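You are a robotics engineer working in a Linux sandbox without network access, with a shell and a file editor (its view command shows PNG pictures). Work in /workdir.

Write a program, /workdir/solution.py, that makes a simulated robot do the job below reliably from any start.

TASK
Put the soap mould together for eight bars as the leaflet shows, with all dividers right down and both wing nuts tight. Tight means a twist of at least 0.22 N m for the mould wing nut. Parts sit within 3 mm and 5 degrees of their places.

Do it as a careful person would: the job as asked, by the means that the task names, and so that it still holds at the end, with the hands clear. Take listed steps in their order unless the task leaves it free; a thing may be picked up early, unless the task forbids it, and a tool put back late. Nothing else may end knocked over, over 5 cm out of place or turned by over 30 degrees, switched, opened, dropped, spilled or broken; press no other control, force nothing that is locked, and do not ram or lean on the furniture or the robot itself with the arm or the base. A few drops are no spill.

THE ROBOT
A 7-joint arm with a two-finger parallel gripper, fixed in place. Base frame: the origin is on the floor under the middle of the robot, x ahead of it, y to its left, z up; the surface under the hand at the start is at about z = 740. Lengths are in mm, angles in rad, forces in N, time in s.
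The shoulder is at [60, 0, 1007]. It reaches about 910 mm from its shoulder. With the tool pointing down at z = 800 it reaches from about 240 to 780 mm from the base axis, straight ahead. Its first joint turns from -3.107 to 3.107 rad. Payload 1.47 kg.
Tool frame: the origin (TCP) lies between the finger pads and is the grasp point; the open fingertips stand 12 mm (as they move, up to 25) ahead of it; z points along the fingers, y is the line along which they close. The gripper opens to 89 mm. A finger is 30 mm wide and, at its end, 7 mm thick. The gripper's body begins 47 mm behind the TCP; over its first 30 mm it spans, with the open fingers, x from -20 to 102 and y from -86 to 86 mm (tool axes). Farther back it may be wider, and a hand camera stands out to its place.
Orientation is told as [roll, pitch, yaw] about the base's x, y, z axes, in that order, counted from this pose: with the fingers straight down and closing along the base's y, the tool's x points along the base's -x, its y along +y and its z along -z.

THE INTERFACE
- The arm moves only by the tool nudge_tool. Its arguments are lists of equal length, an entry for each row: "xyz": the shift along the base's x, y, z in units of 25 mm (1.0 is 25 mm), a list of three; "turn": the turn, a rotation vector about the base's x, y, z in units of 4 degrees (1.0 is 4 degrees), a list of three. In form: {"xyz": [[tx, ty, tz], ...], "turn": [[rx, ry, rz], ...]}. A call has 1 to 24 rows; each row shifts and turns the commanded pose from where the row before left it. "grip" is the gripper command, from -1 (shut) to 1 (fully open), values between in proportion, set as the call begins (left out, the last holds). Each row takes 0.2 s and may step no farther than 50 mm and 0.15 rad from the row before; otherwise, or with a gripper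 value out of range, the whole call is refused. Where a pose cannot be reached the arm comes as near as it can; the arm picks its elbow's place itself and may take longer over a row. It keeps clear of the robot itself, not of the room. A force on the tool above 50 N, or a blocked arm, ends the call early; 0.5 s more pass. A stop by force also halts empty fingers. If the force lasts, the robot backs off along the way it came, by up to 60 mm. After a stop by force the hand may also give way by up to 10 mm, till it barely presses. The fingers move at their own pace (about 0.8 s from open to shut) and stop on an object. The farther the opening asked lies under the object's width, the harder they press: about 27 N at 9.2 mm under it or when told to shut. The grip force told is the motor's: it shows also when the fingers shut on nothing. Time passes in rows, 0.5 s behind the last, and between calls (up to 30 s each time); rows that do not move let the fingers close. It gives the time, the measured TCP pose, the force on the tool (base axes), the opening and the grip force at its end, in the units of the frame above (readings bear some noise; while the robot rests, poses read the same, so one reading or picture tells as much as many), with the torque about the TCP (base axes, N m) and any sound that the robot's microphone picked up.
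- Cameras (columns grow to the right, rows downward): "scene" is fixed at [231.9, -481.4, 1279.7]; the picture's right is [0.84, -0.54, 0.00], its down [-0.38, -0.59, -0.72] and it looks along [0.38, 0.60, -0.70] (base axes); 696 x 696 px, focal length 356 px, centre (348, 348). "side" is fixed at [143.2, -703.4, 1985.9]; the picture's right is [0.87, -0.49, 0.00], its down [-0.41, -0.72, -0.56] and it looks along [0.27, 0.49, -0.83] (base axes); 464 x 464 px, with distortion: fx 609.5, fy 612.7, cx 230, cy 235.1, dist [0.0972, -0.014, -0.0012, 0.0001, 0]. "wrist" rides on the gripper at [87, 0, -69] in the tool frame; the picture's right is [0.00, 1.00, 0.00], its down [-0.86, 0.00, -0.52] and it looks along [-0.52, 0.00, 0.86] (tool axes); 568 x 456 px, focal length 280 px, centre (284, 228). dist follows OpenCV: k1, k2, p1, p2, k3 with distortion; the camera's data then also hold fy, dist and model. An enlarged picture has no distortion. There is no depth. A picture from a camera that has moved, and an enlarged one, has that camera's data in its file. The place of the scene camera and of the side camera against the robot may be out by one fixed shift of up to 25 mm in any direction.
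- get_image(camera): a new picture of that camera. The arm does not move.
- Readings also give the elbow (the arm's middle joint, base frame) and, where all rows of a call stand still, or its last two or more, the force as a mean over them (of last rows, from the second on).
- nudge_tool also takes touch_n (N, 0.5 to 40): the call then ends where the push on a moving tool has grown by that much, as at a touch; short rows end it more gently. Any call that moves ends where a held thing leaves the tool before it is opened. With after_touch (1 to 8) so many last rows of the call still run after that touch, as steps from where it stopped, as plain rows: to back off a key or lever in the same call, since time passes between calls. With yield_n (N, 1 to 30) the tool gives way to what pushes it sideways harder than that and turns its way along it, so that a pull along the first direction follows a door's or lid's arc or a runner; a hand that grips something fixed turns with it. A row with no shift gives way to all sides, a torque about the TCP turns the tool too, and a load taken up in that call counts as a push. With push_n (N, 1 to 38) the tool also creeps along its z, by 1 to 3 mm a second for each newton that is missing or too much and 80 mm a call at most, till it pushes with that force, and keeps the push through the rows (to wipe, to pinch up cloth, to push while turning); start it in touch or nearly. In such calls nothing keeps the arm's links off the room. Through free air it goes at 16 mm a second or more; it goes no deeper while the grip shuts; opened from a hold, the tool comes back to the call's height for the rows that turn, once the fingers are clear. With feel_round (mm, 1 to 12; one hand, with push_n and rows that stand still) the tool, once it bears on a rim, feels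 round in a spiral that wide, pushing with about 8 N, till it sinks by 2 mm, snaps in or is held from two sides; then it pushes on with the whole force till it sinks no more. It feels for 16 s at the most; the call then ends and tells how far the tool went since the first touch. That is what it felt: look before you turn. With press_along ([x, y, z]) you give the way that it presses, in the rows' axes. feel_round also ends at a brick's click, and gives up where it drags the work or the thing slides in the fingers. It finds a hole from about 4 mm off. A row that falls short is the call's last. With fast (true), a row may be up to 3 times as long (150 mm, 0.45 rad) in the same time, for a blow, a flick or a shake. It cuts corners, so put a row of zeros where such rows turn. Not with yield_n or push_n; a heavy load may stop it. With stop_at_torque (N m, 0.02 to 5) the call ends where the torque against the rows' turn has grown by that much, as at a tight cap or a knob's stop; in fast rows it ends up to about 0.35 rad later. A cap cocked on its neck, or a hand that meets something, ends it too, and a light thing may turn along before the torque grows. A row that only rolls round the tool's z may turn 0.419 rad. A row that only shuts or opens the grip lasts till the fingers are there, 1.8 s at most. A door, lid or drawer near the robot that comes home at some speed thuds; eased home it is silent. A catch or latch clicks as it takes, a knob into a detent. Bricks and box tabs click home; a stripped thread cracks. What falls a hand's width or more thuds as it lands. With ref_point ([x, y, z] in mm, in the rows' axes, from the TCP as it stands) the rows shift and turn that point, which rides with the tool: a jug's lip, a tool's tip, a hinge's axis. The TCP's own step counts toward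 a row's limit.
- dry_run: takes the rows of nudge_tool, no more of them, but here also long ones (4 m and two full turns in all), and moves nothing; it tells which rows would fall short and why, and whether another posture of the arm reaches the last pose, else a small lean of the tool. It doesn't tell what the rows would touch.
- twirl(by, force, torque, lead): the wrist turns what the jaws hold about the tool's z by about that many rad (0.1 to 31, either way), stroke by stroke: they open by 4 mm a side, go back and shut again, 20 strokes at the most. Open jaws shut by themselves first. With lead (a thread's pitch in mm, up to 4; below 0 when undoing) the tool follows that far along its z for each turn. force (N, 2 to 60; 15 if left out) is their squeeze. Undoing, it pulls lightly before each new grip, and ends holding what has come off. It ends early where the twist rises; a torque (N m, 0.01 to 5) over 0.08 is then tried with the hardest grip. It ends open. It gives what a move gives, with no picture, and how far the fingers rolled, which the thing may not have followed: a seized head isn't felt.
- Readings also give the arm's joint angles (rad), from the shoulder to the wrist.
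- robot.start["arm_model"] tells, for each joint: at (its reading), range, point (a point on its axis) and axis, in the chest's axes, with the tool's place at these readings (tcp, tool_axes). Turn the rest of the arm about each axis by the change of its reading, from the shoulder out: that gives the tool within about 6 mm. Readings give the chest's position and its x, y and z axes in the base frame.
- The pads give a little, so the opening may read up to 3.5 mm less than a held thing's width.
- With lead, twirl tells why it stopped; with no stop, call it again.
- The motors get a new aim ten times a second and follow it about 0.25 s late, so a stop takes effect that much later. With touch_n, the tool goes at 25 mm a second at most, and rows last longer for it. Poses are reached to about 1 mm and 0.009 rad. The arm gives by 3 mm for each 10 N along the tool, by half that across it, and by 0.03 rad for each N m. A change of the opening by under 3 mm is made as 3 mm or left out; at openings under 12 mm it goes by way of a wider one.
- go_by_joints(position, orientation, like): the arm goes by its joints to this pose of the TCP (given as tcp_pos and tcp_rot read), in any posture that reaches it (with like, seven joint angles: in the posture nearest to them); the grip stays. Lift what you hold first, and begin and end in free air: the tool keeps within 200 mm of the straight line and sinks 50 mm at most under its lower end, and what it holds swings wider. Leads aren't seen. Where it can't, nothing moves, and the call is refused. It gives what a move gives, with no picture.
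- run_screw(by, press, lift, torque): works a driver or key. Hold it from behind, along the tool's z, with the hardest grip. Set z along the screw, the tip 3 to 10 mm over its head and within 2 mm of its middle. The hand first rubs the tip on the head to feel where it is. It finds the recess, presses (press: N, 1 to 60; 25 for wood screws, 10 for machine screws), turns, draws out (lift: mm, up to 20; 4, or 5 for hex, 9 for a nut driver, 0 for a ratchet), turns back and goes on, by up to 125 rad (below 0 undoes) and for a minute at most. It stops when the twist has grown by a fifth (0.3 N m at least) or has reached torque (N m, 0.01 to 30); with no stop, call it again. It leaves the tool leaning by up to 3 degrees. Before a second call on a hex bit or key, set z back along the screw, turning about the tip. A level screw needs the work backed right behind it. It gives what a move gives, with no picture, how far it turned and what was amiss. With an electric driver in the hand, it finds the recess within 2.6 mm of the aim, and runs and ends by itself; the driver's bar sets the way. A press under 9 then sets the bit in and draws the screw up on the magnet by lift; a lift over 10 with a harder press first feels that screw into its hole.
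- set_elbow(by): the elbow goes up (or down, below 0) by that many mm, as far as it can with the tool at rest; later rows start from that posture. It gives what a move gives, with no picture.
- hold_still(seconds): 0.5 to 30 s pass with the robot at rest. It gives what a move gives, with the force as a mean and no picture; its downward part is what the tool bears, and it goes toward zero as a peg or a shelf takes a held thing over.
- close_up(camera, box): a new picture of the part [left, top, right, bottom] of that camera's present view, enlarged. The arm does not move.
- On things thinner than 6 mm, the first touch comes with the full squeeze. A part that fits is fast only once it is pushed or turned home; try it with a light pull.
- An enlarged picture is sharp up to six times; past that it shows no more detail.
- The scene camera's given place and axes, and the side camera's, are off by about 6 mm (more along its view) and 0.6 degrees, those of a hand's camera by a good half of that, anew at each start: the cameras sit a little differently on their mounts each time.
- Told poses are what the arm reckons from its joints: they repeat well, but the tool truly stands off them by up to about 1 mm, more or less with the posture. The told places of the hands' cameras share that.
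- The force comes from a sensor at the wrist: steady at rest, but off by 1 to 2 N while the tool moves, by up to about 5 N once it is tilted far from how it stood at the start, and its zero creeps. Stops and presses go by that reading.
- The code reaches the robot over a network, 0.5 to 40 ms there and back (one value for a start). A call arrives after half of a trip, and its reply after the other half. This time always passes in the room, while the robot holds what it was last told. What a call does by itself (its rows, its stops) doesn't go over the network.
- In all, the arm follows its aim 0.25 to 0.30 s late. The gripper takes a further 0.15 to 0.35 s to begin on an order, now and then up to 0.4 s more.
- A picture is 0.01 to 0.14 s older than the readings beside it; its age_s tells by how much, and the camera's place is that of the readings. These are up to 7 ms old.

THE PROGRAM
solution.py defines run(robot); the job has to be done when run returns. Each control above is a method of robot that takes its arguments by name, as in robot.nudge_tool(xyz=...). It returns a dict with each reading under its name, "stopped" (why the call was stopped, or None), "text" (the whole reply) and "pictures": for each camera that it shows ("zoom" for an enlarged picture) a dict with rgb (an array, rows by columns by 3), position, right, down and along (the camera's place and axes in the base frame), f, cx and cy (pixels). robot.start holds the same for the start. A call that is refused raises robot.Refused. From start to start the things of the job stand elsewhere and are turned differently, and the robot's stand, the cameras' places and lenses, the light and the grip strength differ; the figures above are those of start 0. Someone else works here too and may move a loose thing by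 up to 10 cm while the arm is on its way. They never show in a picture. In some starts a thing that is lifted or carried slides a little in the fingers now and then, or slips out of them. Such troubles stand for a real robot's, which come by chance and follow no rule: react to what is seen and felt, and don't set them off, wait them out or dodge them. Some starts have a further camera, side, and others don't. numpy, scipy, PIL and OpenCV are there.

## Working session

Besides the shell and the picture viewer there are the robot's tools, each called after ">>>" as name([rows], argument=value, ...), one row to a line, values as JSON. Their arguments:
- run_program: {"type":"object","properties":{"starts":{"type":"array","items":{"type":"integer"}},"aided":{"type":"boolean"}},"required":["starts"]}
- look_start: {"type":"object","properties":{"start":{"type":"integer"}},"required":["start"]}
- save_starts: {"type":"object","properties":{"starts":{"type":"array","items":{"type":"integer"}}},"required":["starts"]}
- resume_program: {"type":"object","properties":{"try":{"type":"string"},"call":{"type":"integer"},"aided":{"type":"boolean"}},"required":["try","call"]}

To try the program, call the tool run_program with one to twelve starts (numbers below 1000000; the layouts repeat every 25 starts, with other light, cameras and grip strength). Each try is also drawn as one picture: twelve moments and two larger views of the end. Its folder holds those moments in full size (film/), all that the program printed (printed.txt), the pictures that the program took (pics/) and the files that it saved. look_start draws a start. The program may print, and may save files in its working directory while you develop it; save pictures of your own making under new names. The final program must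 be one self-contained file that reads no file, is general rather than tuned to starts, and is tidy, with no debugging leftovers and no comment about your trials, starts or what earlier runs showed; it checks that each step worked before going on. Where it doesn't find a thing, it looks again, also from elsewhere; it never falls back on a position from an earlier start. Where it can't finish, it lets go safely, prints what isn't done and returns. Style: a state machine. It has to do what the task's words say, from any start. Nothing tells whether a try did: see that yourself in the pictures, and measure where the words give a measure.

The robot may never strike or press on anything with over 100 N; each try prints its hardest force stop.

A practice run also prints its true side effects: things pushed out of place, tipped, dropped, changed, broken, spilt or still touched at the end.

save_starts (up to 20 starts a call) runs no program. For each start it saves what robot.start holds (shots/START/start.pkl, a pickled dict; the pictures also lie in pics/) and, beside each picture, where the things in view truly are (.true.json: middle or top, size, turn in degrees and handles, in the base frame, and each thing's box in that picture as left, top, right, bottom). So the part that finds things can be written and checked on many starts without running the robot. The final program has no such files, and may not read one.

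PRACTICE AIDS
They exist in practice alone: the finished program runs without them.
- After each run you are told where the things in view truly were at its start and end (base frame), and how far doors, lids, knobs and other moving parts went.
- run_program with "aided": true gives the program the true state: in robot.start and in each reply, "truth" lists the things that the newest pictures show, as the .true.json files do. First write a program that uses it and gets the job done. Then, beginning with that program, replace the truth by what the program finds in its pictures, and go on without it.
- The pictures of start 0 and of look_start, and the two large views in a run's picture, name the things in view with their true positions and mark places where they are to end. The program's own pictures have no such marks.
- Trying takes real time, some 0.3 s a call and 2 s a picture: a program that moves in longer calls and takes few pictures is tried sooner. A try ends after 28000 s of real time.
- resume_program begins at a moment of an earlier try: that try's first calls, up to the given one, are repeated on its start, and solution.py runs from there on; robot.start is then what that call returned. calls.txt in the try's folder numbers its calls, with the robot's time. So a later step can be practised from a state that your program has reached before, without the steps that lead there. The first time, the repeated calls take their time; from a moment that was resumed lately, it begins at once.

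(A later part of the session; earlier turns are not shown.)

```bash
cd /workdir; cat src/g_bench.py
```

```text
# ---------------------------------------------------------------- what is known of the table

WORK_AREA = ((190, -690), (900, 700))
SURVEY_SPOTS = ((-52, 480), (-34, 630), (-17, 400), (0, 630), (17, 400), (34, 630), (52, 480))
TALLEST_PART = TABLE_Z + RACK_FLOOR + SIDE.size[2]
PARTS = ((BAR, 2), (SIDE, 2), (END, 2), (LONG_DIVIDER, 1), (CROSS_DIVIDER, 3))

FIXED = np.full(6, 1e-6)
ON_TABLE = slack(3, 3, 0.4, 0.08, 0.08, 1)
IN_SEAT = slack(0.6, 0.6, 0.2, 0.3, 0.05, 0.3)
AT_REST = slack(4, 3, 3, 2, 1.5, 1.5)
LEVEL_IN_FINGERS = slack(0.5, 0.1, 0.001, 0.1, 0.001, 0.1)


def in_fingers(part):
    """How a held part can shift: in the plane of the pads, not across it."""
    across = np.abs(part.pose[1, :3])
    return np.r_[0.1 + 2 * (1 - across), (0.1 + 1.5 * across) * DEG]


def where_seen(part):
    """The freedom of a part seen before: one that stands or lies level keeps its height."""
    up = np.abs(part.pose[2, :3])
    if up.max() < math.cos(1.2 * DEG):
        return AT_REST
    return np.r_[0.3 + 4 * (1 - up), (0.4 + 1.5 * up) * DEG]


class Bench:
    """The things on the table as far as they are known, and the ways to look at them and to move among them."""

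    def __init__(self, robot):
        self.arm = Arm(robot)
        self.eye = Eye(robot.start["pictures"]["wrist"], self.arm.tool)
        self.lens = View(robot.start["pictures"]["wrist"], self.arm.tool, self.arm.opening)
        self.grey = self.lens.grey()
        self.base, self.fixtures, self.loose, self.seats = None, [TABLE], [], mould_seats()

    @property
    def placed(self):
        return [seat.part for seat in self.seats if seat.part]

    @property
    def boards(self):
        return [part for part in self.placed if part.shape is not NUT]

    @property
    def unsecured(self):
        """The boards that could come out of the mould: a clamp bar keeps in all that is under it."""
        return [part for part in self.boards if part.shape is BAR] or self.boards

    @property
    def things(self):
        return [thing for thing in self.fixtures + [self.base] + self.placed + self.loose if thing and not thing.held]

    @property
    def load(self):
        return next((part for part in self.loose if part.held), None)

    def others(self, *bodies):
        return [thing for thing in self.things if thing is not TABLE and thing not in bodies]

    # -- moving

    def go(self, target, margin=10.0):
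        """Takes the hand and its load to the pose, over everything on the way and where possible not over the mould."""
        arm, load = self.arm, self.load
        if gap(arm.aim, target)[0] > 100:
            arm.ease_joints()
        points = skin(np.r_[finger_boxes(arm.opening), HAND_BOXES[:5]])
        if load:
            points = np.r_[points, apply(load.pose, skin(load.shape.hull))]
        relief, options = Relief(self.others(), margin), []
        floor = TABLE_Z if gap(arm.aim, target)[0] < 40 else TALLEST_PART
        for detour, distances in enumerate(((340, 560), (300, 300), (400, 400), (500, 500), (600, 600))):
            way = arm.route(target, 0, distances)
            poses = [tool for start, stop in zip(way, way[1:] + [target]) for tool in arm.between(start, stop, 10, 0.06)]
            height = max(tool[2, 3] + np.max(np.maximum(relief.under(at), floor) + margin - at[:, 2])
                         for tool in poses for at in [apply(tool, points)])
            inside = np.abs(apply(inv(self.base.pose), [tool[:3, 3] for tool in poses])) if load else np.ones((1, 3))
            exposure = np.sum(np.all(inside[:, :2] < (END_X + 10, GROOVE_Y + 20), axis=1)) if load else 0
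            options.append((height + 4 * exposure + 0.3 * len(poses) + 5 * (detour > 0), height, distances))
        _, height, distances = min(options)
        arm.travel(arm.route(target, height, distances), target)

    def overhead(self, point, height):
        """The tool's pose at which the camera, at this height, looks down on the point as steeply as the wrist allows."""
        arm, mount = self.arm, self.eye.mount
        for pitch in np.linspace(CAMERA_TILT, 0, 8):
            axes = tool_axes(arm.bearing(point), pitch)
            sight = axes @ mount[:3, 2]
            camera = np.r_[point[:2], TABLE_Z] + sight * (height - TABLE_Z) / sight[2]
            values = arm.polar(pose(camera - axes @ mount[:3, 3], axes))
            values[1] = max(values[1], 290)
            if arm.wrist(arm.from_polar(values))[0] > 0.3 and arm.stretch(arm.from_polar(values)) > EASY_STRETCH:
                break
        return arm.eased(values)

    # -- looking

    def view_from(self, tool):
        self.go(tool)
        return self.arm.look()

    def scan_table(self, mirrored=False):
        """Views of the whole table; mirrored, the near and the far viewpoints change places."""
        spots = [self.arm.shoulder + (1030 - distance if mirrored else distance) * rot(EZ * bearing * DEG)[:, 0]
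                 for bearing, distance in SURVEY_SPOTS]
        views = [self.view_from(self.overhead(spot, 1170)) for spot in spots]
        self.grey = np.median([view.grey() for view in views], axis=0)
        return views

    def scan_round(self, point, height=1090.0):
        """Views of the surroundings of a point from four sides."""
        turn = rot(EZ * self.arm.bearing(point))
        return [self.view_from(self.overhead(point + turn @ (out, aside, 0), height))
                for out, aside in ((-90, -70), (50, -90), (70, 70), (-70, 90))]

    def close_view(self, body, span=64.0):
        """An enlarged picture round a small thing, some `span` mm high."""
        arm, lens = self.arm, self.lens
        frame = arm.tool @ body.pose if body.held else body.frame
        point = apply(inv(arm.tool @ self.eye.mount) @ frame, body.shape.middle)
        half = min(max(span * lens.f / point[2], lens.height / 6), lens.height) / 2
        half = np.array([half * lens.width / lens.height, half])
        middle = np.clip(lens.pixels(point), half, (lens.width, lens.height) - half)
        return arm.look(np.r_[middle - half, middle + half])

    def outline(self, views):
        return NutOutline(self.eye, views, self.grey, self.things)

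    def find(self, search, shape, attitudes, area, tries=1):
        """The part of this shape that the views bear out best, or None."""
        found = []
        for attitude in attitudes:
            frames = []
            for score, frame in search.rectangles(shape, attitude, area):
                if len(frames) < tries and score > 0.25 and all(
                        norm(apply(frame, shape.middle) - apply(other, shape.middle)) > 12 for other in frames):
                    frames.append(frame)
                    turns = [np.eye(4)] + [turned_over(shape, axis) for axis in (np.eye(3) if attitude.spans[0] else [EZ])]
                    part, freedom = Body(shape, frame), AT_REST if attitude.spans[0] else slack(3, 2, 1, 0.3, 1, 1)
                    match = self.eye.best_fit(search.views, part, [frame @ turn for turn in turns], freedom,
                                              search.known, (3, 2, 1.5))
                    if match.convincing and match.seen > 70 * bool(attitude.spans[0]) and self.has_room(part):
                        found.append((score + match.share, part))
        return max(found, key=lambda entry: entry[0], default=(0, None))[1]

    def has_room(self, part):
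        """Whether the part can be where it seems to be: not in the table, the mould's boards or a thing of its colour."""
        alike = [thing for thing in self.others(part) if thing.shape.colour.endswith(part.shape.colour)]
        return clearance(part.frame, part.shape.solids, [TABLE] + self.boards + alike) > -5

    def find_in_seat(self, views, shape):
        """Looks for a board that has slid into an empty seat, wholly or in part."""
        for seat in self.seats:
            if seat.shape is shape and not seat.part:
                part, home = Body(shape, np.eye(4)), self.base.pose @ seat.pose
                starts = [home @ shift(z=height) for height in np.arange(0, seat.entry + 1, 8)]
                match = self.eye.best_fit(views, part, starts, slack(1, 1.5, 4, 0.5, 3, 1), self.things, (3, 2, 1.2, 0.8))
                if match.seen > 40 and match.share > 0.8 and self.has_room(part):
                    return part
        return None

    def find_base(self, views):
        """The pose of the base, or None."""
        level = TABLE_Z + BASE_HEIGHT
        known = [thing for thing in self.fixtures + self.loose if thing is not TABLE]
        candidates = Search(self.eye, views, known).rectangles(BASE, Attitude(np.eye(3), (level, level)), WORK_AREA)
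        base = Body(BASE, candidates[0][1])
        match = self.eye.fit(views, {base: ON_TABLE * 3}, known, (8, 5, 4, 3))[base]
        return flat_pose(*base.pose[:2, 3], level, yaw_of(base.pose)) if match.share > 0.4 else None

    def calibrate(self, views):
        """Fits the camera's seat on the hand to the fingers and to views of the bare base; tells whether they then agree."""
        free = {self.base: slack(10, 10, 0.1, 0.02, 0.02, 2)}
        self.eye.fit(views, free, (), (18, 15, 12, 9, 7, 5, 3, 2, 1.2), slack(4, 4, 4, 0.5, 0.5, 0.5))
        self.arm.grip(0)
        self.eye.centre_on_fingers(self.arm.look())
        matches = self.eye.fit(views, free, (), (2, 1.2, 0.8), slack(4, 0.05, 4, 0.5, 0.5, 0.5))
        return matches[self.base].share > 0.87

    def find_parts(self, views):
        """Finds the leaflet, the racks and the parts as they are laid out."""
        search, upright = Search(self.eye, views, [self.base]), np.eye(3)
        frame = search.leaflet(((680, -500), (1100, 500)))
        if frame is not None:
            self.fixtures.append(Body(LEAFLET, frame))
            search.add(self.fixtures[-1])
        for shape, count in PARTS:
            top = TABLE_Z + shape.size[2]
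            heights = {BAR: (top, top), SIDE: (top, top + RACK_FLOOR)}.get(shape, (top + RACK_FLOOR,) * 2)
            for _ in range(count):
                part = self.find(search, shape, [Attitude(upright, heights, (0, 0.04 * (shape is SIDE), math.pi))], WORK_AREA, 2)
                if part:
                    self.loose.append(part)
                    search.add(part)
        self.loose += [Body(NUT, pose(place - NUT.middle)) for _, place in search.brass_spots(WORK_AREA)[:2]]
        for rack, shapes in ((LONG_RACK, [LONG_DIVIDER]), (SHORT_RACK, [END, CROSS_DIVIDER])):
            boards = [part.pose for part in self.loose if part.shape in shapes]
            if boards:
                place = np.median([board[:2, 3] for board in boards], axis=0)
                self.fixtures.append(Body(rack, flat_pose(*place, TABLE_Z + RACK_FLOOR, yaw_of(boards[0]))))

    def find_stray(self, views, shape, area):
        """Looks for a part that may rest in any way, on the table or on other things."""
        search = Search(self.eye, views, self.others())
        if shape is NUT:
            taken = [thing.middle for thing in self.things if thing.shape is NUT]
            return next((Body(NUT, pose(place - NUT.middle)) for _, place in search.brass_spots(area)
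                         if all(norm((place - other)[:2]) > 18 for other in taken)), None)
        attitudes = []
        for face, rise, spans in ((rot(EX * math.pi / 2), 110, (1.1, 1.1)), (np.eye(3), 95, (0.6, 1.1)),
                                  (rot(EY * math.pi / 2), 35, (0.5, 0.5))):
            top = TABLE_Z + abs(face[2] @ shape.size)
            attitudes += [Attitude(face, (top, top + min(rise, 75)), (0.02, 0.02, math.pi)),
                          Attitude(face, (0.8 * top + 0.2 * TABLE_Z, top + rise), (*spans, math.pi))]
        part = self.find_in_seat(views, shape) or self.find(search, shape, attitudes, area, 3)
        if part:
            self.refit(views, part, (3, 2, 1.5, 1))
        return part

    def refit(self, views, part, reaches):
        """Fits a loose board to the views and gives the match; one that is about flat on the table is taken to be so."""
        starts = [part.pose @ turned_over(part.shape, EX, roll * DEG) for roll in (0, -10, 10, -20, 20)]
        match = self.eye.best_fit(views, part, starts, AT_REST, self.things, reaches)
        normal = part.pose[:3, 1] * np.sign(part.pose[2, 1])
        flat = resting(shift(*part.middle) @ spin(np.cross(normal, EZ)) @ shift(*-part.middle) @ part.pose, part.shape, TABLE_Z)
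        if normal[2] > 0.99 and norm(apply(flat - part.pose, corners(part.shape.bounds))).max() < 2.5:
            part.pose = flat
        return match

    def sight_loose(self, views, part, starts, reaches):
        """Fits a loose board where it was seen, or else farther along its length, and gives the match."""
        match = self.eye.best_fit(views, part, starts, where_seen(part), self.things, reaches)
        if 0.3 < match.share < 0.9:
            pushed = Body(part.shape, part.pose)
            starts = [part.pose @ shift(side * along) for along in range(6, 43, 6) for side in (-1, 1)]
            other = self.eye.best_fit(views, pushed, starts, where_seen(part), self.others(part), reaches)
            if other.share > match.share + 0.06 and other.ends > match.ends + 2:
                part.pose, match = pushed.pose, other
        return match

    def sight_mould(self, views=None):
        """Fits the mould and a held board to a new picture, or to these; gives the matches."""
        views, load = views or [self.arm.look()], self.load
        held = {load: FIXED} if load and load.shape is not NUT else {}
        clear = dict.fromkeys(held, LEVEL_IN_FINGERS) if load and load.shape.colour != "wood" else held
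        before = {body: body.pose for body in [self.base, *self.boards, *held]}
        self.eye.fit(views, {self.base: ON_TABLE, **dict.fromkeys(self.boards, FIXED), **held}, self.things, (4, 2.5, 1.5))
        matches = self.eye.fit(views, {self.base: ON_TABLE, **dict.fromkeys(self.boards, IN_SEAT), **clear},
                               self.things, (1.2, 0.8, 0.6))
        for body, match in matches.items():
            if match.belied:
                body.pose = before[body]
        return matches

    def mould_match(self, matches):
        """The match of the base and the boards in it, taken as one."""
        own = [matches[body] for body in [self.base] + self.boards]
        return Match(sum(match.seen for match in own), sum(match.found for match in own))

    def mould_stands(self):
        matches = self.sight_mould()
        return self.mould_match(matches).share > 0.6 and not any(
            matches[part].doubtful if part.shape is SIDE else matches[part].belied for part in self.unsecured)

    def sides_stand(self, lean):
        """Whether a picture shows that neither long side is pushed outwards by more than this at its top."""
        view = self.arm.look()
        for part in self.placed[:2]:
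            side = Body(SIDE, part.frame)
            match = self.eye.best_fit([view], side, [part.frame @ shift(y=-out) for out in (0, 3, 6)],
                                      slack(1, 2, 0.3, 0.1, 0.05, 0.1), self.others(part) + [self.load], (2.5, 1.5, 0.8))
            if match.convincing and change_between(part.frame, side.pose)[1] < -lean:
                return False
        return True

    def sight_load(self):
        """Fits the held board to a picture and gives the match; a poor fit leaves its pose as it was."""
        load, before = self.load, self.load.pose
        match = self.eye.fit([self.arm.look()], {load: in_fingers(load)}, self.things, (3, 1.5, 0.8))[load]
        if not match.convincing:
            load.pose = before
        return match
```

```bash
cd /workdir; cat src/e_arm.py; cat dev/hooks.py; cat dev/ckload.py
```

```text
# ---------------------------------------------------------------- the arm

DOWN = np.diag([-1.0, 1.0, -1.0])
FULL_OPENING = 88.8
CAMERA_TILT = 31.1 * DEG
LEAST_BEND, MOST_TWIST, EASY_STRETCH = 0.15, 2.95, 220.0


def tool_axes(yaw, pitch=0.0, roll=0.0):
    """Fingers down with the camera's side towards `yaw`; a positive pitch swings the fingertips that way."""
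    return rot(EZ * (yaw + math.pi)) @ DOWN @ rot(EY * pitch) @ rot(EX * roll)


class Trouble(Exception):
    """A step did not go as planned."""


class Arm:
    """Moves the tool along rows and keeps the newest readings."""

    def __init__(self, robot):
        self.robot = robot
        self.holding, self.out_of_reach = False, []
        self.read(robot.start)
        self.aim = self.tool.copy()
        model = robot.start["arm_model"]
        chest = np.array(robot.start["chest position"], float)
        self.zero, self.limits = np.array(model["at"]), np.array(model["range"])
        self.pivots, self.hinges = np.array(model["point"]) + chest, unit(model["axis"])
        self.zero_tool = pose(np.array(model["tcp"]) + chest,
                              Rotation.from_matrix(np.array(model["tool_axes"]).T).as_matrix())
        self.shoulder, elbow, wrist = self.pivots[[1, 3, 5]]
        self.upper_arm, self.forearm = norm(elbow - self.shoulder), norm(wrist - elbow)
        self.forearm_kink = math.acos(abs(unit(wrist - elbow) @ self.hinges[4]))
        in_tool = apply(inv(self.zero_tool), wrist)
        self.wrist_back, self.wrist_aside = -in_tool[2], norm(in_tool[:2])

    def read(self, reply):
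        self.tool = pose(reply["tcp_pos"], Rotation.from_euler("xyz", reply["tcp_rot"]).as_matrix() @ DOWN)
        self.opening, self.joints = reply["opening"], np.array(reply["joint angles"])
        self.force, self.torque = np.array(reply["force"]), np.array(reply["wrist_torque"])
        self.text, self.stopped = reply["text"], reply["stopped"]

    # -- what the arm can do; these take one pose or a stack of poses

    def to_wrist(self, tool):
        return tool[..., :3, 3] - self.wrist_back * tool[..., :3, 2] - self.shoulder

    def stretch(self, tool):
        """The distance that upper arm and forearm have to span."""
        fingers, to_wrist = tool[..., :3, 2], self.to_wrist(tool)
        return np.hypot(dot(to_wrist, fingers), norm(np.cross(to_wrist, fingers)) - self.wrist_aside)

    def spare_reach(self, tool):
        """By how much the arm is short of being stretched, or of being folded up, at this pose."""
        stretch, to_wrist = self.stretch(tool), self.to_wrist(tool)
        to_camera = tool[..., :2, :] @ np.r_[HAND_BOXES[4].mean(axis=0), 1] - self.shoulder[:2]
        return np.min([self.upper_arm + self.forearm - stretch, stretch - 140, norm(to_wrist[..., :2]) - 160,
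                       norm(to_camera) - 150], axis=0)

    def bearing(self, point):
        return np.arctan2(point[..., 1] - self.shoulder[1], point[..., 0] - self.shoulder[0])

    def heading(self, tool):
        """The hand's turn against the arm: 0 with the camera on the outer side; the wrist cannot pass pi."""
        yaw = np.arctan2(tool[..., 1, 0] + tool[..., 0, 1], tool[..., 0, 0] - tool[..., 1, 1])
        return wrap(yaw - self.bearing(tool[..., :3, 3]))

    def wrist(self, tool):
        """With the elbow up: how far the wrist is from straightening or bending back, and its last joint's turn."""
        (across, closing, fingers), to_wrist = np.moveaxis(tool[..., :3, :3], -1, 0), self.to_wrist(tool)
        out = unit(to_wrist * (1, 1, 0))
        to_wrist = to_wrist - self.wrist_aside * unit(out - dot(out, fingers)[..., None] * fingers)
        out, distance = unit(to_wrist * (1, 1, 0)), norm(to_wrist)
        cosine = (self.forearm ** 2 + distance ** 2 - self.upper_arm ** 2) / (2 * self.forearm * distance)
        slope = np.arcsin(to_wrist[..., 2] / distance) - np.arccos(np.clip(cosine, -1, 1)) - self.forearm_kink
        forearm, under = (np.cos(angle)[..., None] * out + np.sin(angle)[..., None] * EZ
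                          for angle in (slope, slope - math.pi / 2))
        heading, twist = self.heading(tool), np.arctan2(dot(forearm, closing), dot(forearm, across))
        return dot(fingers, under) + 0.8 * np.abs(dot(fingers, np.cross(EZ, out))), heading + wrap(twist - heading)

    def forward(self, joints):
        frame, pivots, hinges = np.eye(4), [], []
        for pivot, hinge, angle in zip(self.pivots, self.hinges, joints - self.zero):
            pivots.append(apply(frame, pivot))
            hinges.append(frame[:3, :3] @ hinge)
            frame = frame @ shift(*pivot) @ spin(hinge * angle) @ shift(*-pivot)
        return frame @ self.zero_tool, np.array(pivots), np.array(hinges)

    def easy_posture(self, tool):
        """Joint angles for the pose, with the elbow up over the line from shoulder to hand."""
        joints = np.array([self.bearing(tool[:3, 3]), 0.1, 0, 1.9, 0, 1.2, -self.heading(tool)])
        freedom = np.array([1, 1, 0.15, 1, 1, 1, 1])
        for _ in range(60):
            reached, pivots, hinges = self.forward(joints)
            error = np.r_[tool[:3, 3] - reached[:3, 3], 300 * rot_vector(tool[:3, :3] @ reached[:3, :3].T)]
            if norm(error) < 0.5:
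                break
            slope = np.r_[np.cross(hinges, reached[:3, 3] - pivots).T, 300 * hinges.T] * freedom
            step = freedom * (slope.T @ np.linalg.solve(slope @ slope.T + 50 * np.eye(6), error))
            joints = np.clip(joints + step * min(1, 0.4 / np.abs(step).max()), *self.limits.T)
        return joints

    # -- moving

    @staticmethod
    def rows(start, poses):
        """The steps from pose to pose. The robot rounds each shift to 0.1 mm, so the poses are put on that grid."""
        frames = np.array([start] + poses)
        turns = rot_vector(frames[1:, :3, :3] @ np.swapaxes(frames[:-1, :3, :3], 1, 2))
        return {"xyz": (np.diff(frames[:, :3, 3].round(1), axis=0) / 25).tolist(), "turn": (turns / (4 * DEG)).tolist()}

    def follow(self, poses, **options):
        """Sends one row for each pose. Gives False where the way was ended early."""
        for first in range(0, len(poses), 24):
            way = [self.aim] + poses[first:first + 24]
            rows = self.rows(way[0], way[1:])
            self.read(self.robot.nudge_tool(**rows, **options))
            self.aim = way[-1].copy()
            distance, angle = gap(self.aim, self.tool)
            if "out of reach" in self.text and (distance > 2.5 or angle > 0.03):
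                self.aim = self.tool.copy()
                self.out_of_reach.append(poses[-1])
                raise Trouble("the arm falls short of a pose")
            if self.stopped and "on the row's line" in self.stopped:
                row = int(re.search(r"row (\d+)", self.stopped)[1]) - 1
                along = unit(rows["xyz"][row])
                self.aim = shift(*along * (along @ (self.tool - way[row])[:3, 3])) @ way[row]
            elif self.stopped:
                self.aim = self.tool.copy()
            if self.holding and (self.opening < 1.2 or "left the tool" in (self.stopped or "")):
                self.holding = False
                raise Trouble("the part has left the fingers")
            if self.stopped:
                return False
        return True

    def between(self, start, target, step=40.0, turn=0.12):
        distance, angle = gap(start, target)
        count = max(1, math.ceil(max(distance / step, angle / turn)))
        return [blend(start, target, (k + 1) / count) for k in range(count)]

    def line(self, *targets, step=40.0, turn=0.12, **options):
        poses = []
        for start, target in zip((self.aim,) + targets, targets):
            poses += self.between(start, target, step, turn)
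        return self.follow(poses, **options)

    def polar(self, tool):
        """Bearing, distance and height of a pose, the hand's heading and its lean."""
        bearing, heading = self.bearing(tool[:3, 3]), self.heading(tool)
        lean = rot_vector(tool_axes(bearing + heading).T @ tool[:3, :3])
        return np.r_[bearing, norm(tool[:2, 3] - self.shoulder[:2]), tool[2, 3], heading, lean]

    def from_polar(self, values):
        bearing, distance, height, heading = values[:4]
        position = self.shoulder[:2] + distance * np.array([math.cos(bearing), math.sin(bearing)])
        return pose(np.r_[position, height], tool_axes(bearing + heading) @ rot(values[4:]))

    def eased(self, values, spare=8):
        """The pose of these polar values, drawn in and leaning less as far as the arm's reach and its wrist ask."""
        values = values.copy()
        for _ in range(150):
            tool = self.from_polar(values)
            bend, twist = self.wrist(tool)
            if self.spare_reach(tool) < spare:
                values = max((values + step * np.eye(7)[1] for step in (-2, 2)),
                             key=lambda option: self.spare_reach(self.from_polar(option)))
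            elif (bend < LEAST_BEND or abs(twist) > MOST_TWIST) and norm(values[4:]) > 0.02:
                values[4:] *= 0.95
            else:
                break
        return tool

    def route(self, target, height, distances):
        """A way up to the height, round the shoulder within these distances, and out again to over the target."""
        first, last = self.polar(self.aim), self.polar(target)
        first[2], last[2] = max(first[2], height), max(last[2], height)
        stations = [first, last]
        if abs(first[0] - last[0]) > 0.15 or abs(first[3] - last[3]) > 0.3:
            stations[1:1] = first.copy(), last.copy()
            for station in stations[1:3]:
                station[1] = np.clip(station[1], *distances)
        way = [first]
        for start, stop in zip(stations, stations[1:]):
            count = math.ceil(np.max(np.abs(stop - start) / (0.07, 40, 40, 0.12, 0.1, 0.1, 0.1)))
            way += [start + (stop - start) * (k + 1) / count for k in range(count)]
        return [self.eased(values) for values in way]

    def travel(self, way, target):
        if not self.line(*way, step=48, turn=0.145):
            raise Trouble("the way was blocked: " + self.stopped)
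        if abs(self.joints[2]) > 0.3 and target[2, 2] < -0.8:
            self.read(self.robot.set_elbow(by=100))
            self.aim = self.tool.copy()
        if not self.line(target, step=20):
            raise Trouble("the way down was blocked: " + self.stopped)
        distance, angle = gap(target, self.tool)
        if distance > 0.9 or angle > 0.012:
            self.aim = pose(blend(target, self.tool, 0.6)[:3, 3], (self.tool if angle > 0.012 else target)[:3, :3])
            self.line(target)

    def settle(self, target, tolerance=0.4):
        """Goes to the pose and takes out what the readings show to be left over, sideways."""
        aim = target
        for _ in range(3):
            self.line(aim)
            error = target[:3, 3] - self.tool[:3, 3]
            if norm(error[:2]) < tolerance:
                break
            aim = shift(*np.clip(0.6 * error, -0.5, 0.5)) @ aim

    def lower(self, depth, force, step=1.0):
        """Goes straight down until it touches with this force; tells whether it did."""
        return not self.line(shift(z=-depth) @ self.aim, step=step, touch_n=force)

    def press(self):
        """Bears down on what it has just touched; gives the height at which that holds it."""
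        self.line(shift(z=-2) @ self.aim, step=1)
        return self.tool[2, 3]

    def unwind(self, bearing):
        """Rises and goes by the joints into the easy posture at this bearing."""
        height = 1130 if self.holding else 1080
        raised = self.eased(self.polar(shift(z=max(0.0, height - 20 - self.aim[2, 3])) @ self.aim), 20)
        self.read(self.robot.nudge_tool(**self.rows(self.aim, self.between(self.aim, raised)[:24])))
        target = self.from_polar(np.array([bearing, 420, height, 0, 0, 0, 0]))
        orientation = Rotation.from_matrix(target[:3, :3] @ DOWN).as_euler("xyz")
        self.aim = self.tool.copy()
        with contextlib.suppress(self.robot.Refused):
            self.read(self.robot.go_by_joints(position=target[:3, 3].tolist(), orientation=orientation.tolist(),
                                              like=self.easy_posture(target).tolist()))
            self.aim = self.tool.copy() if self.stopped else target

    def ease_joints(self):
        """Unwinds an arm whose elbow has swung far aside or whose wrist has turned over."""
        if np.any(np.abs(self.joints[[2, 4, 6]]) > (1.25, 2.2, 3)) or self.joints[5] < 0:
            self.unwind(self.bearing(self.tool[:3, 3]))

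    def grip(self, opening):
        self.follow([self.aim], grip=float(np.clip(2 * opening / FULL_OPENING - 1, -1, 1)))

    def rest(self, seconds=0.5):
        self.read(self.robot.hold_still(seconds=seconds))

    def look(self, window=None):
        """A picture of the wrist camera, or an enlarged one of a window of it."""
        if window is None:
            picture = self.robot.get_image(camera="wrist")["pictures"]["wrist"]
        else:
            picture = self.robot.close_up(camera="wrist", box=[int(edge) for edge in window])["pictures"]["zoom"]
        return View(picture, self.tool.copy(), self.opening)



# ======== dev hooks
import pickle, traceback, time
np.set_printoptions(precision=2, suppress=True, linewidth=200)
LOG=open('log.txt','w'); VIEWS=[]; CALLS=[0]
def log(*a): LOG.write("\n"+" ".join(map(str,a))); LOG.flush()
G0=0
def desc(T):
    r=Rotation.from_matrix(T[:3,:3]).as_euler('xyz')/DEG
    return '[%.2f %.2f %.2f | %.2f %.2f %.2f]'%(*T[:3,3],*r)
class Spy:
    def __init__(s,robot): s.r=robot; s.start=robot.start; s.Refused=robot.Refused; s.truth=robot.start.get('truth'); s.all={}; s.note(robot.start)
    def note(s,r):
        if r.get('truth'):
            s.truth=r['truth']
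            for t in r['truth']: s.all[(t['name'],tuple(t['centre']))]=t
    def __getattr__(s,n):
        if n.startswith('__'): raise AttributeError(n)
        f=getattr(s.r,n)
        def g(**k):
            CALLS[0]+=1; r=f(**k); s.note(r)
            if 'tcp_pos' in r:
                o=' '.join('%s=%s'%(a[:5],round(b,2) if isinstance(b,float) else b) for a,b in k.items() if a not in('xyz','turn','like','position','orientation'))
                st=r['stopped'] or ''; st='TOUCH'+st.split()[3] if 'force on the tool changed' in st else 'TORQ'+st.split()[3] if 'torque grew' in st else st
                LOG.write('\n #%d %s%s %s p %.1f %.1f %.1f F %.1f %.1f %.1f M %.2f %.2f %.2f o%.1f %s'%(CALLS[0],n[0],len(k.get('xyz',[])) or '',o,*r['tcp_pos'],*r['force'],*r['wrist_torque'],r['opening'],st)+' '.join(l for l in r['text'].split('\n') if 'ound' in l or 'short' in l))
            return r
        return g
_follow=Arm.follow
def follow(self,*a,**k):
    r=_follow(self,*a,**k); LOG.write(' e %.1f %.1f %.1f'%tuple((self.tool-self.aim)[:3,3])); return r
Arm.follow=follow
_look=Arm.look
def look(self,window=None):
    v=_look(self,window); v.n=len(VIEWS); v.call=CALLS[0]
    d={k:x for k,x in vars(v).items() if k not in('_keys','rgb')}; d['png']=cv2.imencode('.png',np.clip(v.rgb,0,255).astype(np.uint8))[1]
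    VIEWS.append(d); return v
def mark(v,bodies,mount):
    if getattr(v,'n',1e9)<len(VIEWS): VIEWS[v.n].update(bodies=bodies,mount=mount.copy())
Arm.look=look
_fit=Eye.fit
def fit(self,views,free,others=(),*a,**k):
    before={b:b.pose.copy() for b in free}
    m=_fit(self,views,free,others,*a,**k)
    if not getattr(self,'quiet',0):
        log('  fit v%s'%[v.n for v in views],'; '.join('%s%s %d/%d e%d d%s'%(ab(b.shape),'*' if b.held else '',m[b].found,m[b].seen,m[b].ends,change_between(before[b],b.pose)*[1,1,1,57.3,57.3,57.3]) for b in free if free[b].max()>1e-5))
        for v in views: mark(v,[(b.shape.name,v.frame_of(b).copy()) for b in list(free)],self.mount)
    return m
Eye.fit=fit
def ab(sh): return ''.join(w[0] for w in sh.name.split()).upper()
_best=Eye.best_fit
def best_fit(self,views,body,*a):
    self.quiet=1; b=body.pose.copy(); m=_best(self,views,body,*a); self.quiet=0
    log('  best v%s'%[v.n for v in views],ab(body.shape),'%d/%d e%d'%(m.found,m.seen,m.ends),desc(body.pose),'d%s'%(change_between(b,body.pose)*[1,1,1,57.3,57.3,57.3]))
    for v in views: mark(v,[(body.shape.name,v.frame_of(body).copy())],self.mount)
    return m
Eye.best_fit=best_fit
_rect=Search.rectangles
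def rect(self,shape,att,area):
    r=_rect(self,shape,att,area); log('  rect',ab(shape),'%.2f'%r[0][0],desc(r[0][1])); return r
Search.rectangles=rect
import builtins,warnings; warnings.simplefilter('ignore')
def print(*a): builtins.print(*a); log('!!',*a)
SH={'long mould side':SIDE,'short mould end':END,'long divider':LONG_DIVIDER,'cross divider':CROSS_DIVIDER,'teal clamp bar':BAR}
for _n in ('fit','search',):
    def _mk(f,n):
        def g(self,nut,*a):
            self.depth=getattr(self,'depth',0)+1; r=f(self,nut,*a); self.depth-=1
            if not self.depth:
                log('  nut',n,[v.n for v in self.views],'%.2f'%r,desc(nut.pose),'held' if nut.held else '')
                for v in self.views: mark(v,[('wing nut',v.frame_of(nut).copy())],self.eye.mount)
            return r
        return g
    setattr(NutOutline,_n,_mk(getattr(NutOutline,_n),_n))
G=globals()
class Pk(pickle.Pickler):
    def persistent_id(s,o):
        if isinstance(o,Spy): return 'ROBOT'
        if isinstance(o,(Shape,Body,type)):
            for k,v in G.items():
                if v is o and (not isinstance(o,type) or o.__module__==Spy.__module__): return k
class Un(pickle.Unpickler):
    def persistent_load(s,k): return s.robot if k=='ROBOT' else G[k]
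STATES=[]
def wrap_states():
    import inspect,re
    src=open(__file__).read() if '__file__' in G else open('solution.py').read()
    names=set(re.findall(r'(?:return|else|state =|state,) self\.(\w+)(?![\w(.\[])',src))
    for name,f in list(vars(Job).items()):
        if callable(f) and name in names:
            def mk(f,name):
                def g(self):
                    log('==',name,'#%d'%CALLS[0],*([ab(self.plan.part.shape),'c%.1f'%self.plan.grasp.cost,'seat' if self.plan.seat else desc(self.plan.rest[-1])] if name=='approach' else []))
                    if name in CK: Pk(open('ck_%d_%s.pkl'%(CALLS[0],name),'wb')).dump(self)
                    return f(self)
                g.__name__=name
                return g
            setattr(Job,name,mk(f,name))
CK=('choose','study_nut','screw','carry_nut','search','recover','carry'); RESUME=None
_cs=Job.count_setback
def count_setback(self,reason):
    if isinstance(reason,Exception) and not isinstance(reason,Trouble): log(''.join(traceback.format_exception(reason)))
    _cs(self,reason)
Job.count_setback=count_setback
def dump(): pickle.dump(VIEWS,open('views.pkl','wb'))
def run(robot):
    wrap_states(); t0=time.process_time()
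    if RESUME:
        u=Un(open(RESUME,'rb')); u.robot=Spy(robot); job=u.load(); job.arm.__dict__.setdefault('out_of_reach',[]); n,st=RESUME.split('ck_')[-1][:-4].split('_',1); CALLS[0]=int(n); job.survey=getattr(job,st)
    else: job=Job(Spy(robot))
    try: job.run()
    except Exception: log(traceback.format_exc()); print(traceback.format_exc()[-400:])
    for s in job.seats:
        if s.part: log(s.name,desc(inv(s.pose)@s.part.pose))
    import resource; log('cpu',time.process_time()-t0,'MB',resource.getrusage(0).ru_maxrss//1024); dump()
# load a checkpoint offline
import glob,os,types,sys
os.chdir('/workdir/tmp')
exec(''.join(open(f).read() for f in sorted(glob.glob('/workdir/src/[a-y]_*.py')))+open('/workdir/dev/hooks.py').read())
os.chdir('/workdir')
def ck(path):
    u=Un(open(glob.glob('/workdir/runs/'+path)[0],'rb')); u.robot=None; j=u.load(); j.arm.__dict__.setdefault('out_of_reach',[]); return j
def views_of(run,idx):
    P=pickle.load(open('/workdir/runs/%s/views.pkl'%run,'rb')); out=[]
    for i in idx:
        v=View.__new__(View); v.__dict__.update(P[i]); v._keys={}; v.rgb=np.float32(cv2.imdecode(P[i]['png'],1)); out.append(v)
    return out
def regather(run,c,idx,verbose=True):
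    global log
    j=ck('%s/ck_%d_search.pkl'%(run,c)); j.misses=[]; V=views_of(run,idx); place=j.scene if j.scene is not None else np.array([500,0,0])
    old=log
    if verbose: log=lambda *a: builtins.print(' '.join(map(str,a))[:110]) if a[0].strip().split()[0] in('rect','best') else None
    before=list(j.loose)+j.placed; t=time.time(); j.gather(V,(place[:2]-230,place[:2]+230) if j.scene is not None else WORK_AREA); log=old
    builtins.print('==>',run,c,'%.0fs'%(time.time()-t),[(ab(p.shape),desc(p.frame),p in j.placed) for p in j.loose+j.placed if p not in before],'lacking',[ab(s) for s in j.lacking()])
    return j,V
sys.path.insert(0,'/workdir')
from pk import mont
def wire(j,V,bodies,k=2,half=110,cols=4):
    ims=[]
    for v in V:
        im=cv2.resize(np.clip(v.rgb,0,255).astype(np.uint8),None,fx=k,fy=k,interpolation=cv2.INTER_CUBIC)
        for b,col in zip(bodies,((255,0,0),(0,0,255),(0,255,0))):
            c=(j.eye.project(v,apply(b.frame,corners(b.shape.bounds)))+.5)*k-.5
            for a in range(8):
                for m in (1,2,4):
                    if not a&m: cv2.line(im,tuple(np.int32(c[a]*8)),tuple(np.int32(c[a|m]*8)),col,1,cv2.LINE_AA,3)
        u=np.int32(j.eye.project(v,bodies[0].middle)*k); h=half*k
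        ims.append(np.pad(im,((3*h,3*h),(3*h,3*h),(0,0)))[u[1]+2*h:u[1]+4*h,u[0]+2*h:u[0]+4*h])
    mont(ims,'/workdir/tmp/a.png',cols,[str(v.n) for v in V])
def P(*a): return pose(a[:3],Rotation.from_euler('xyz',a[3:],degrees=True).as_matrix())
```

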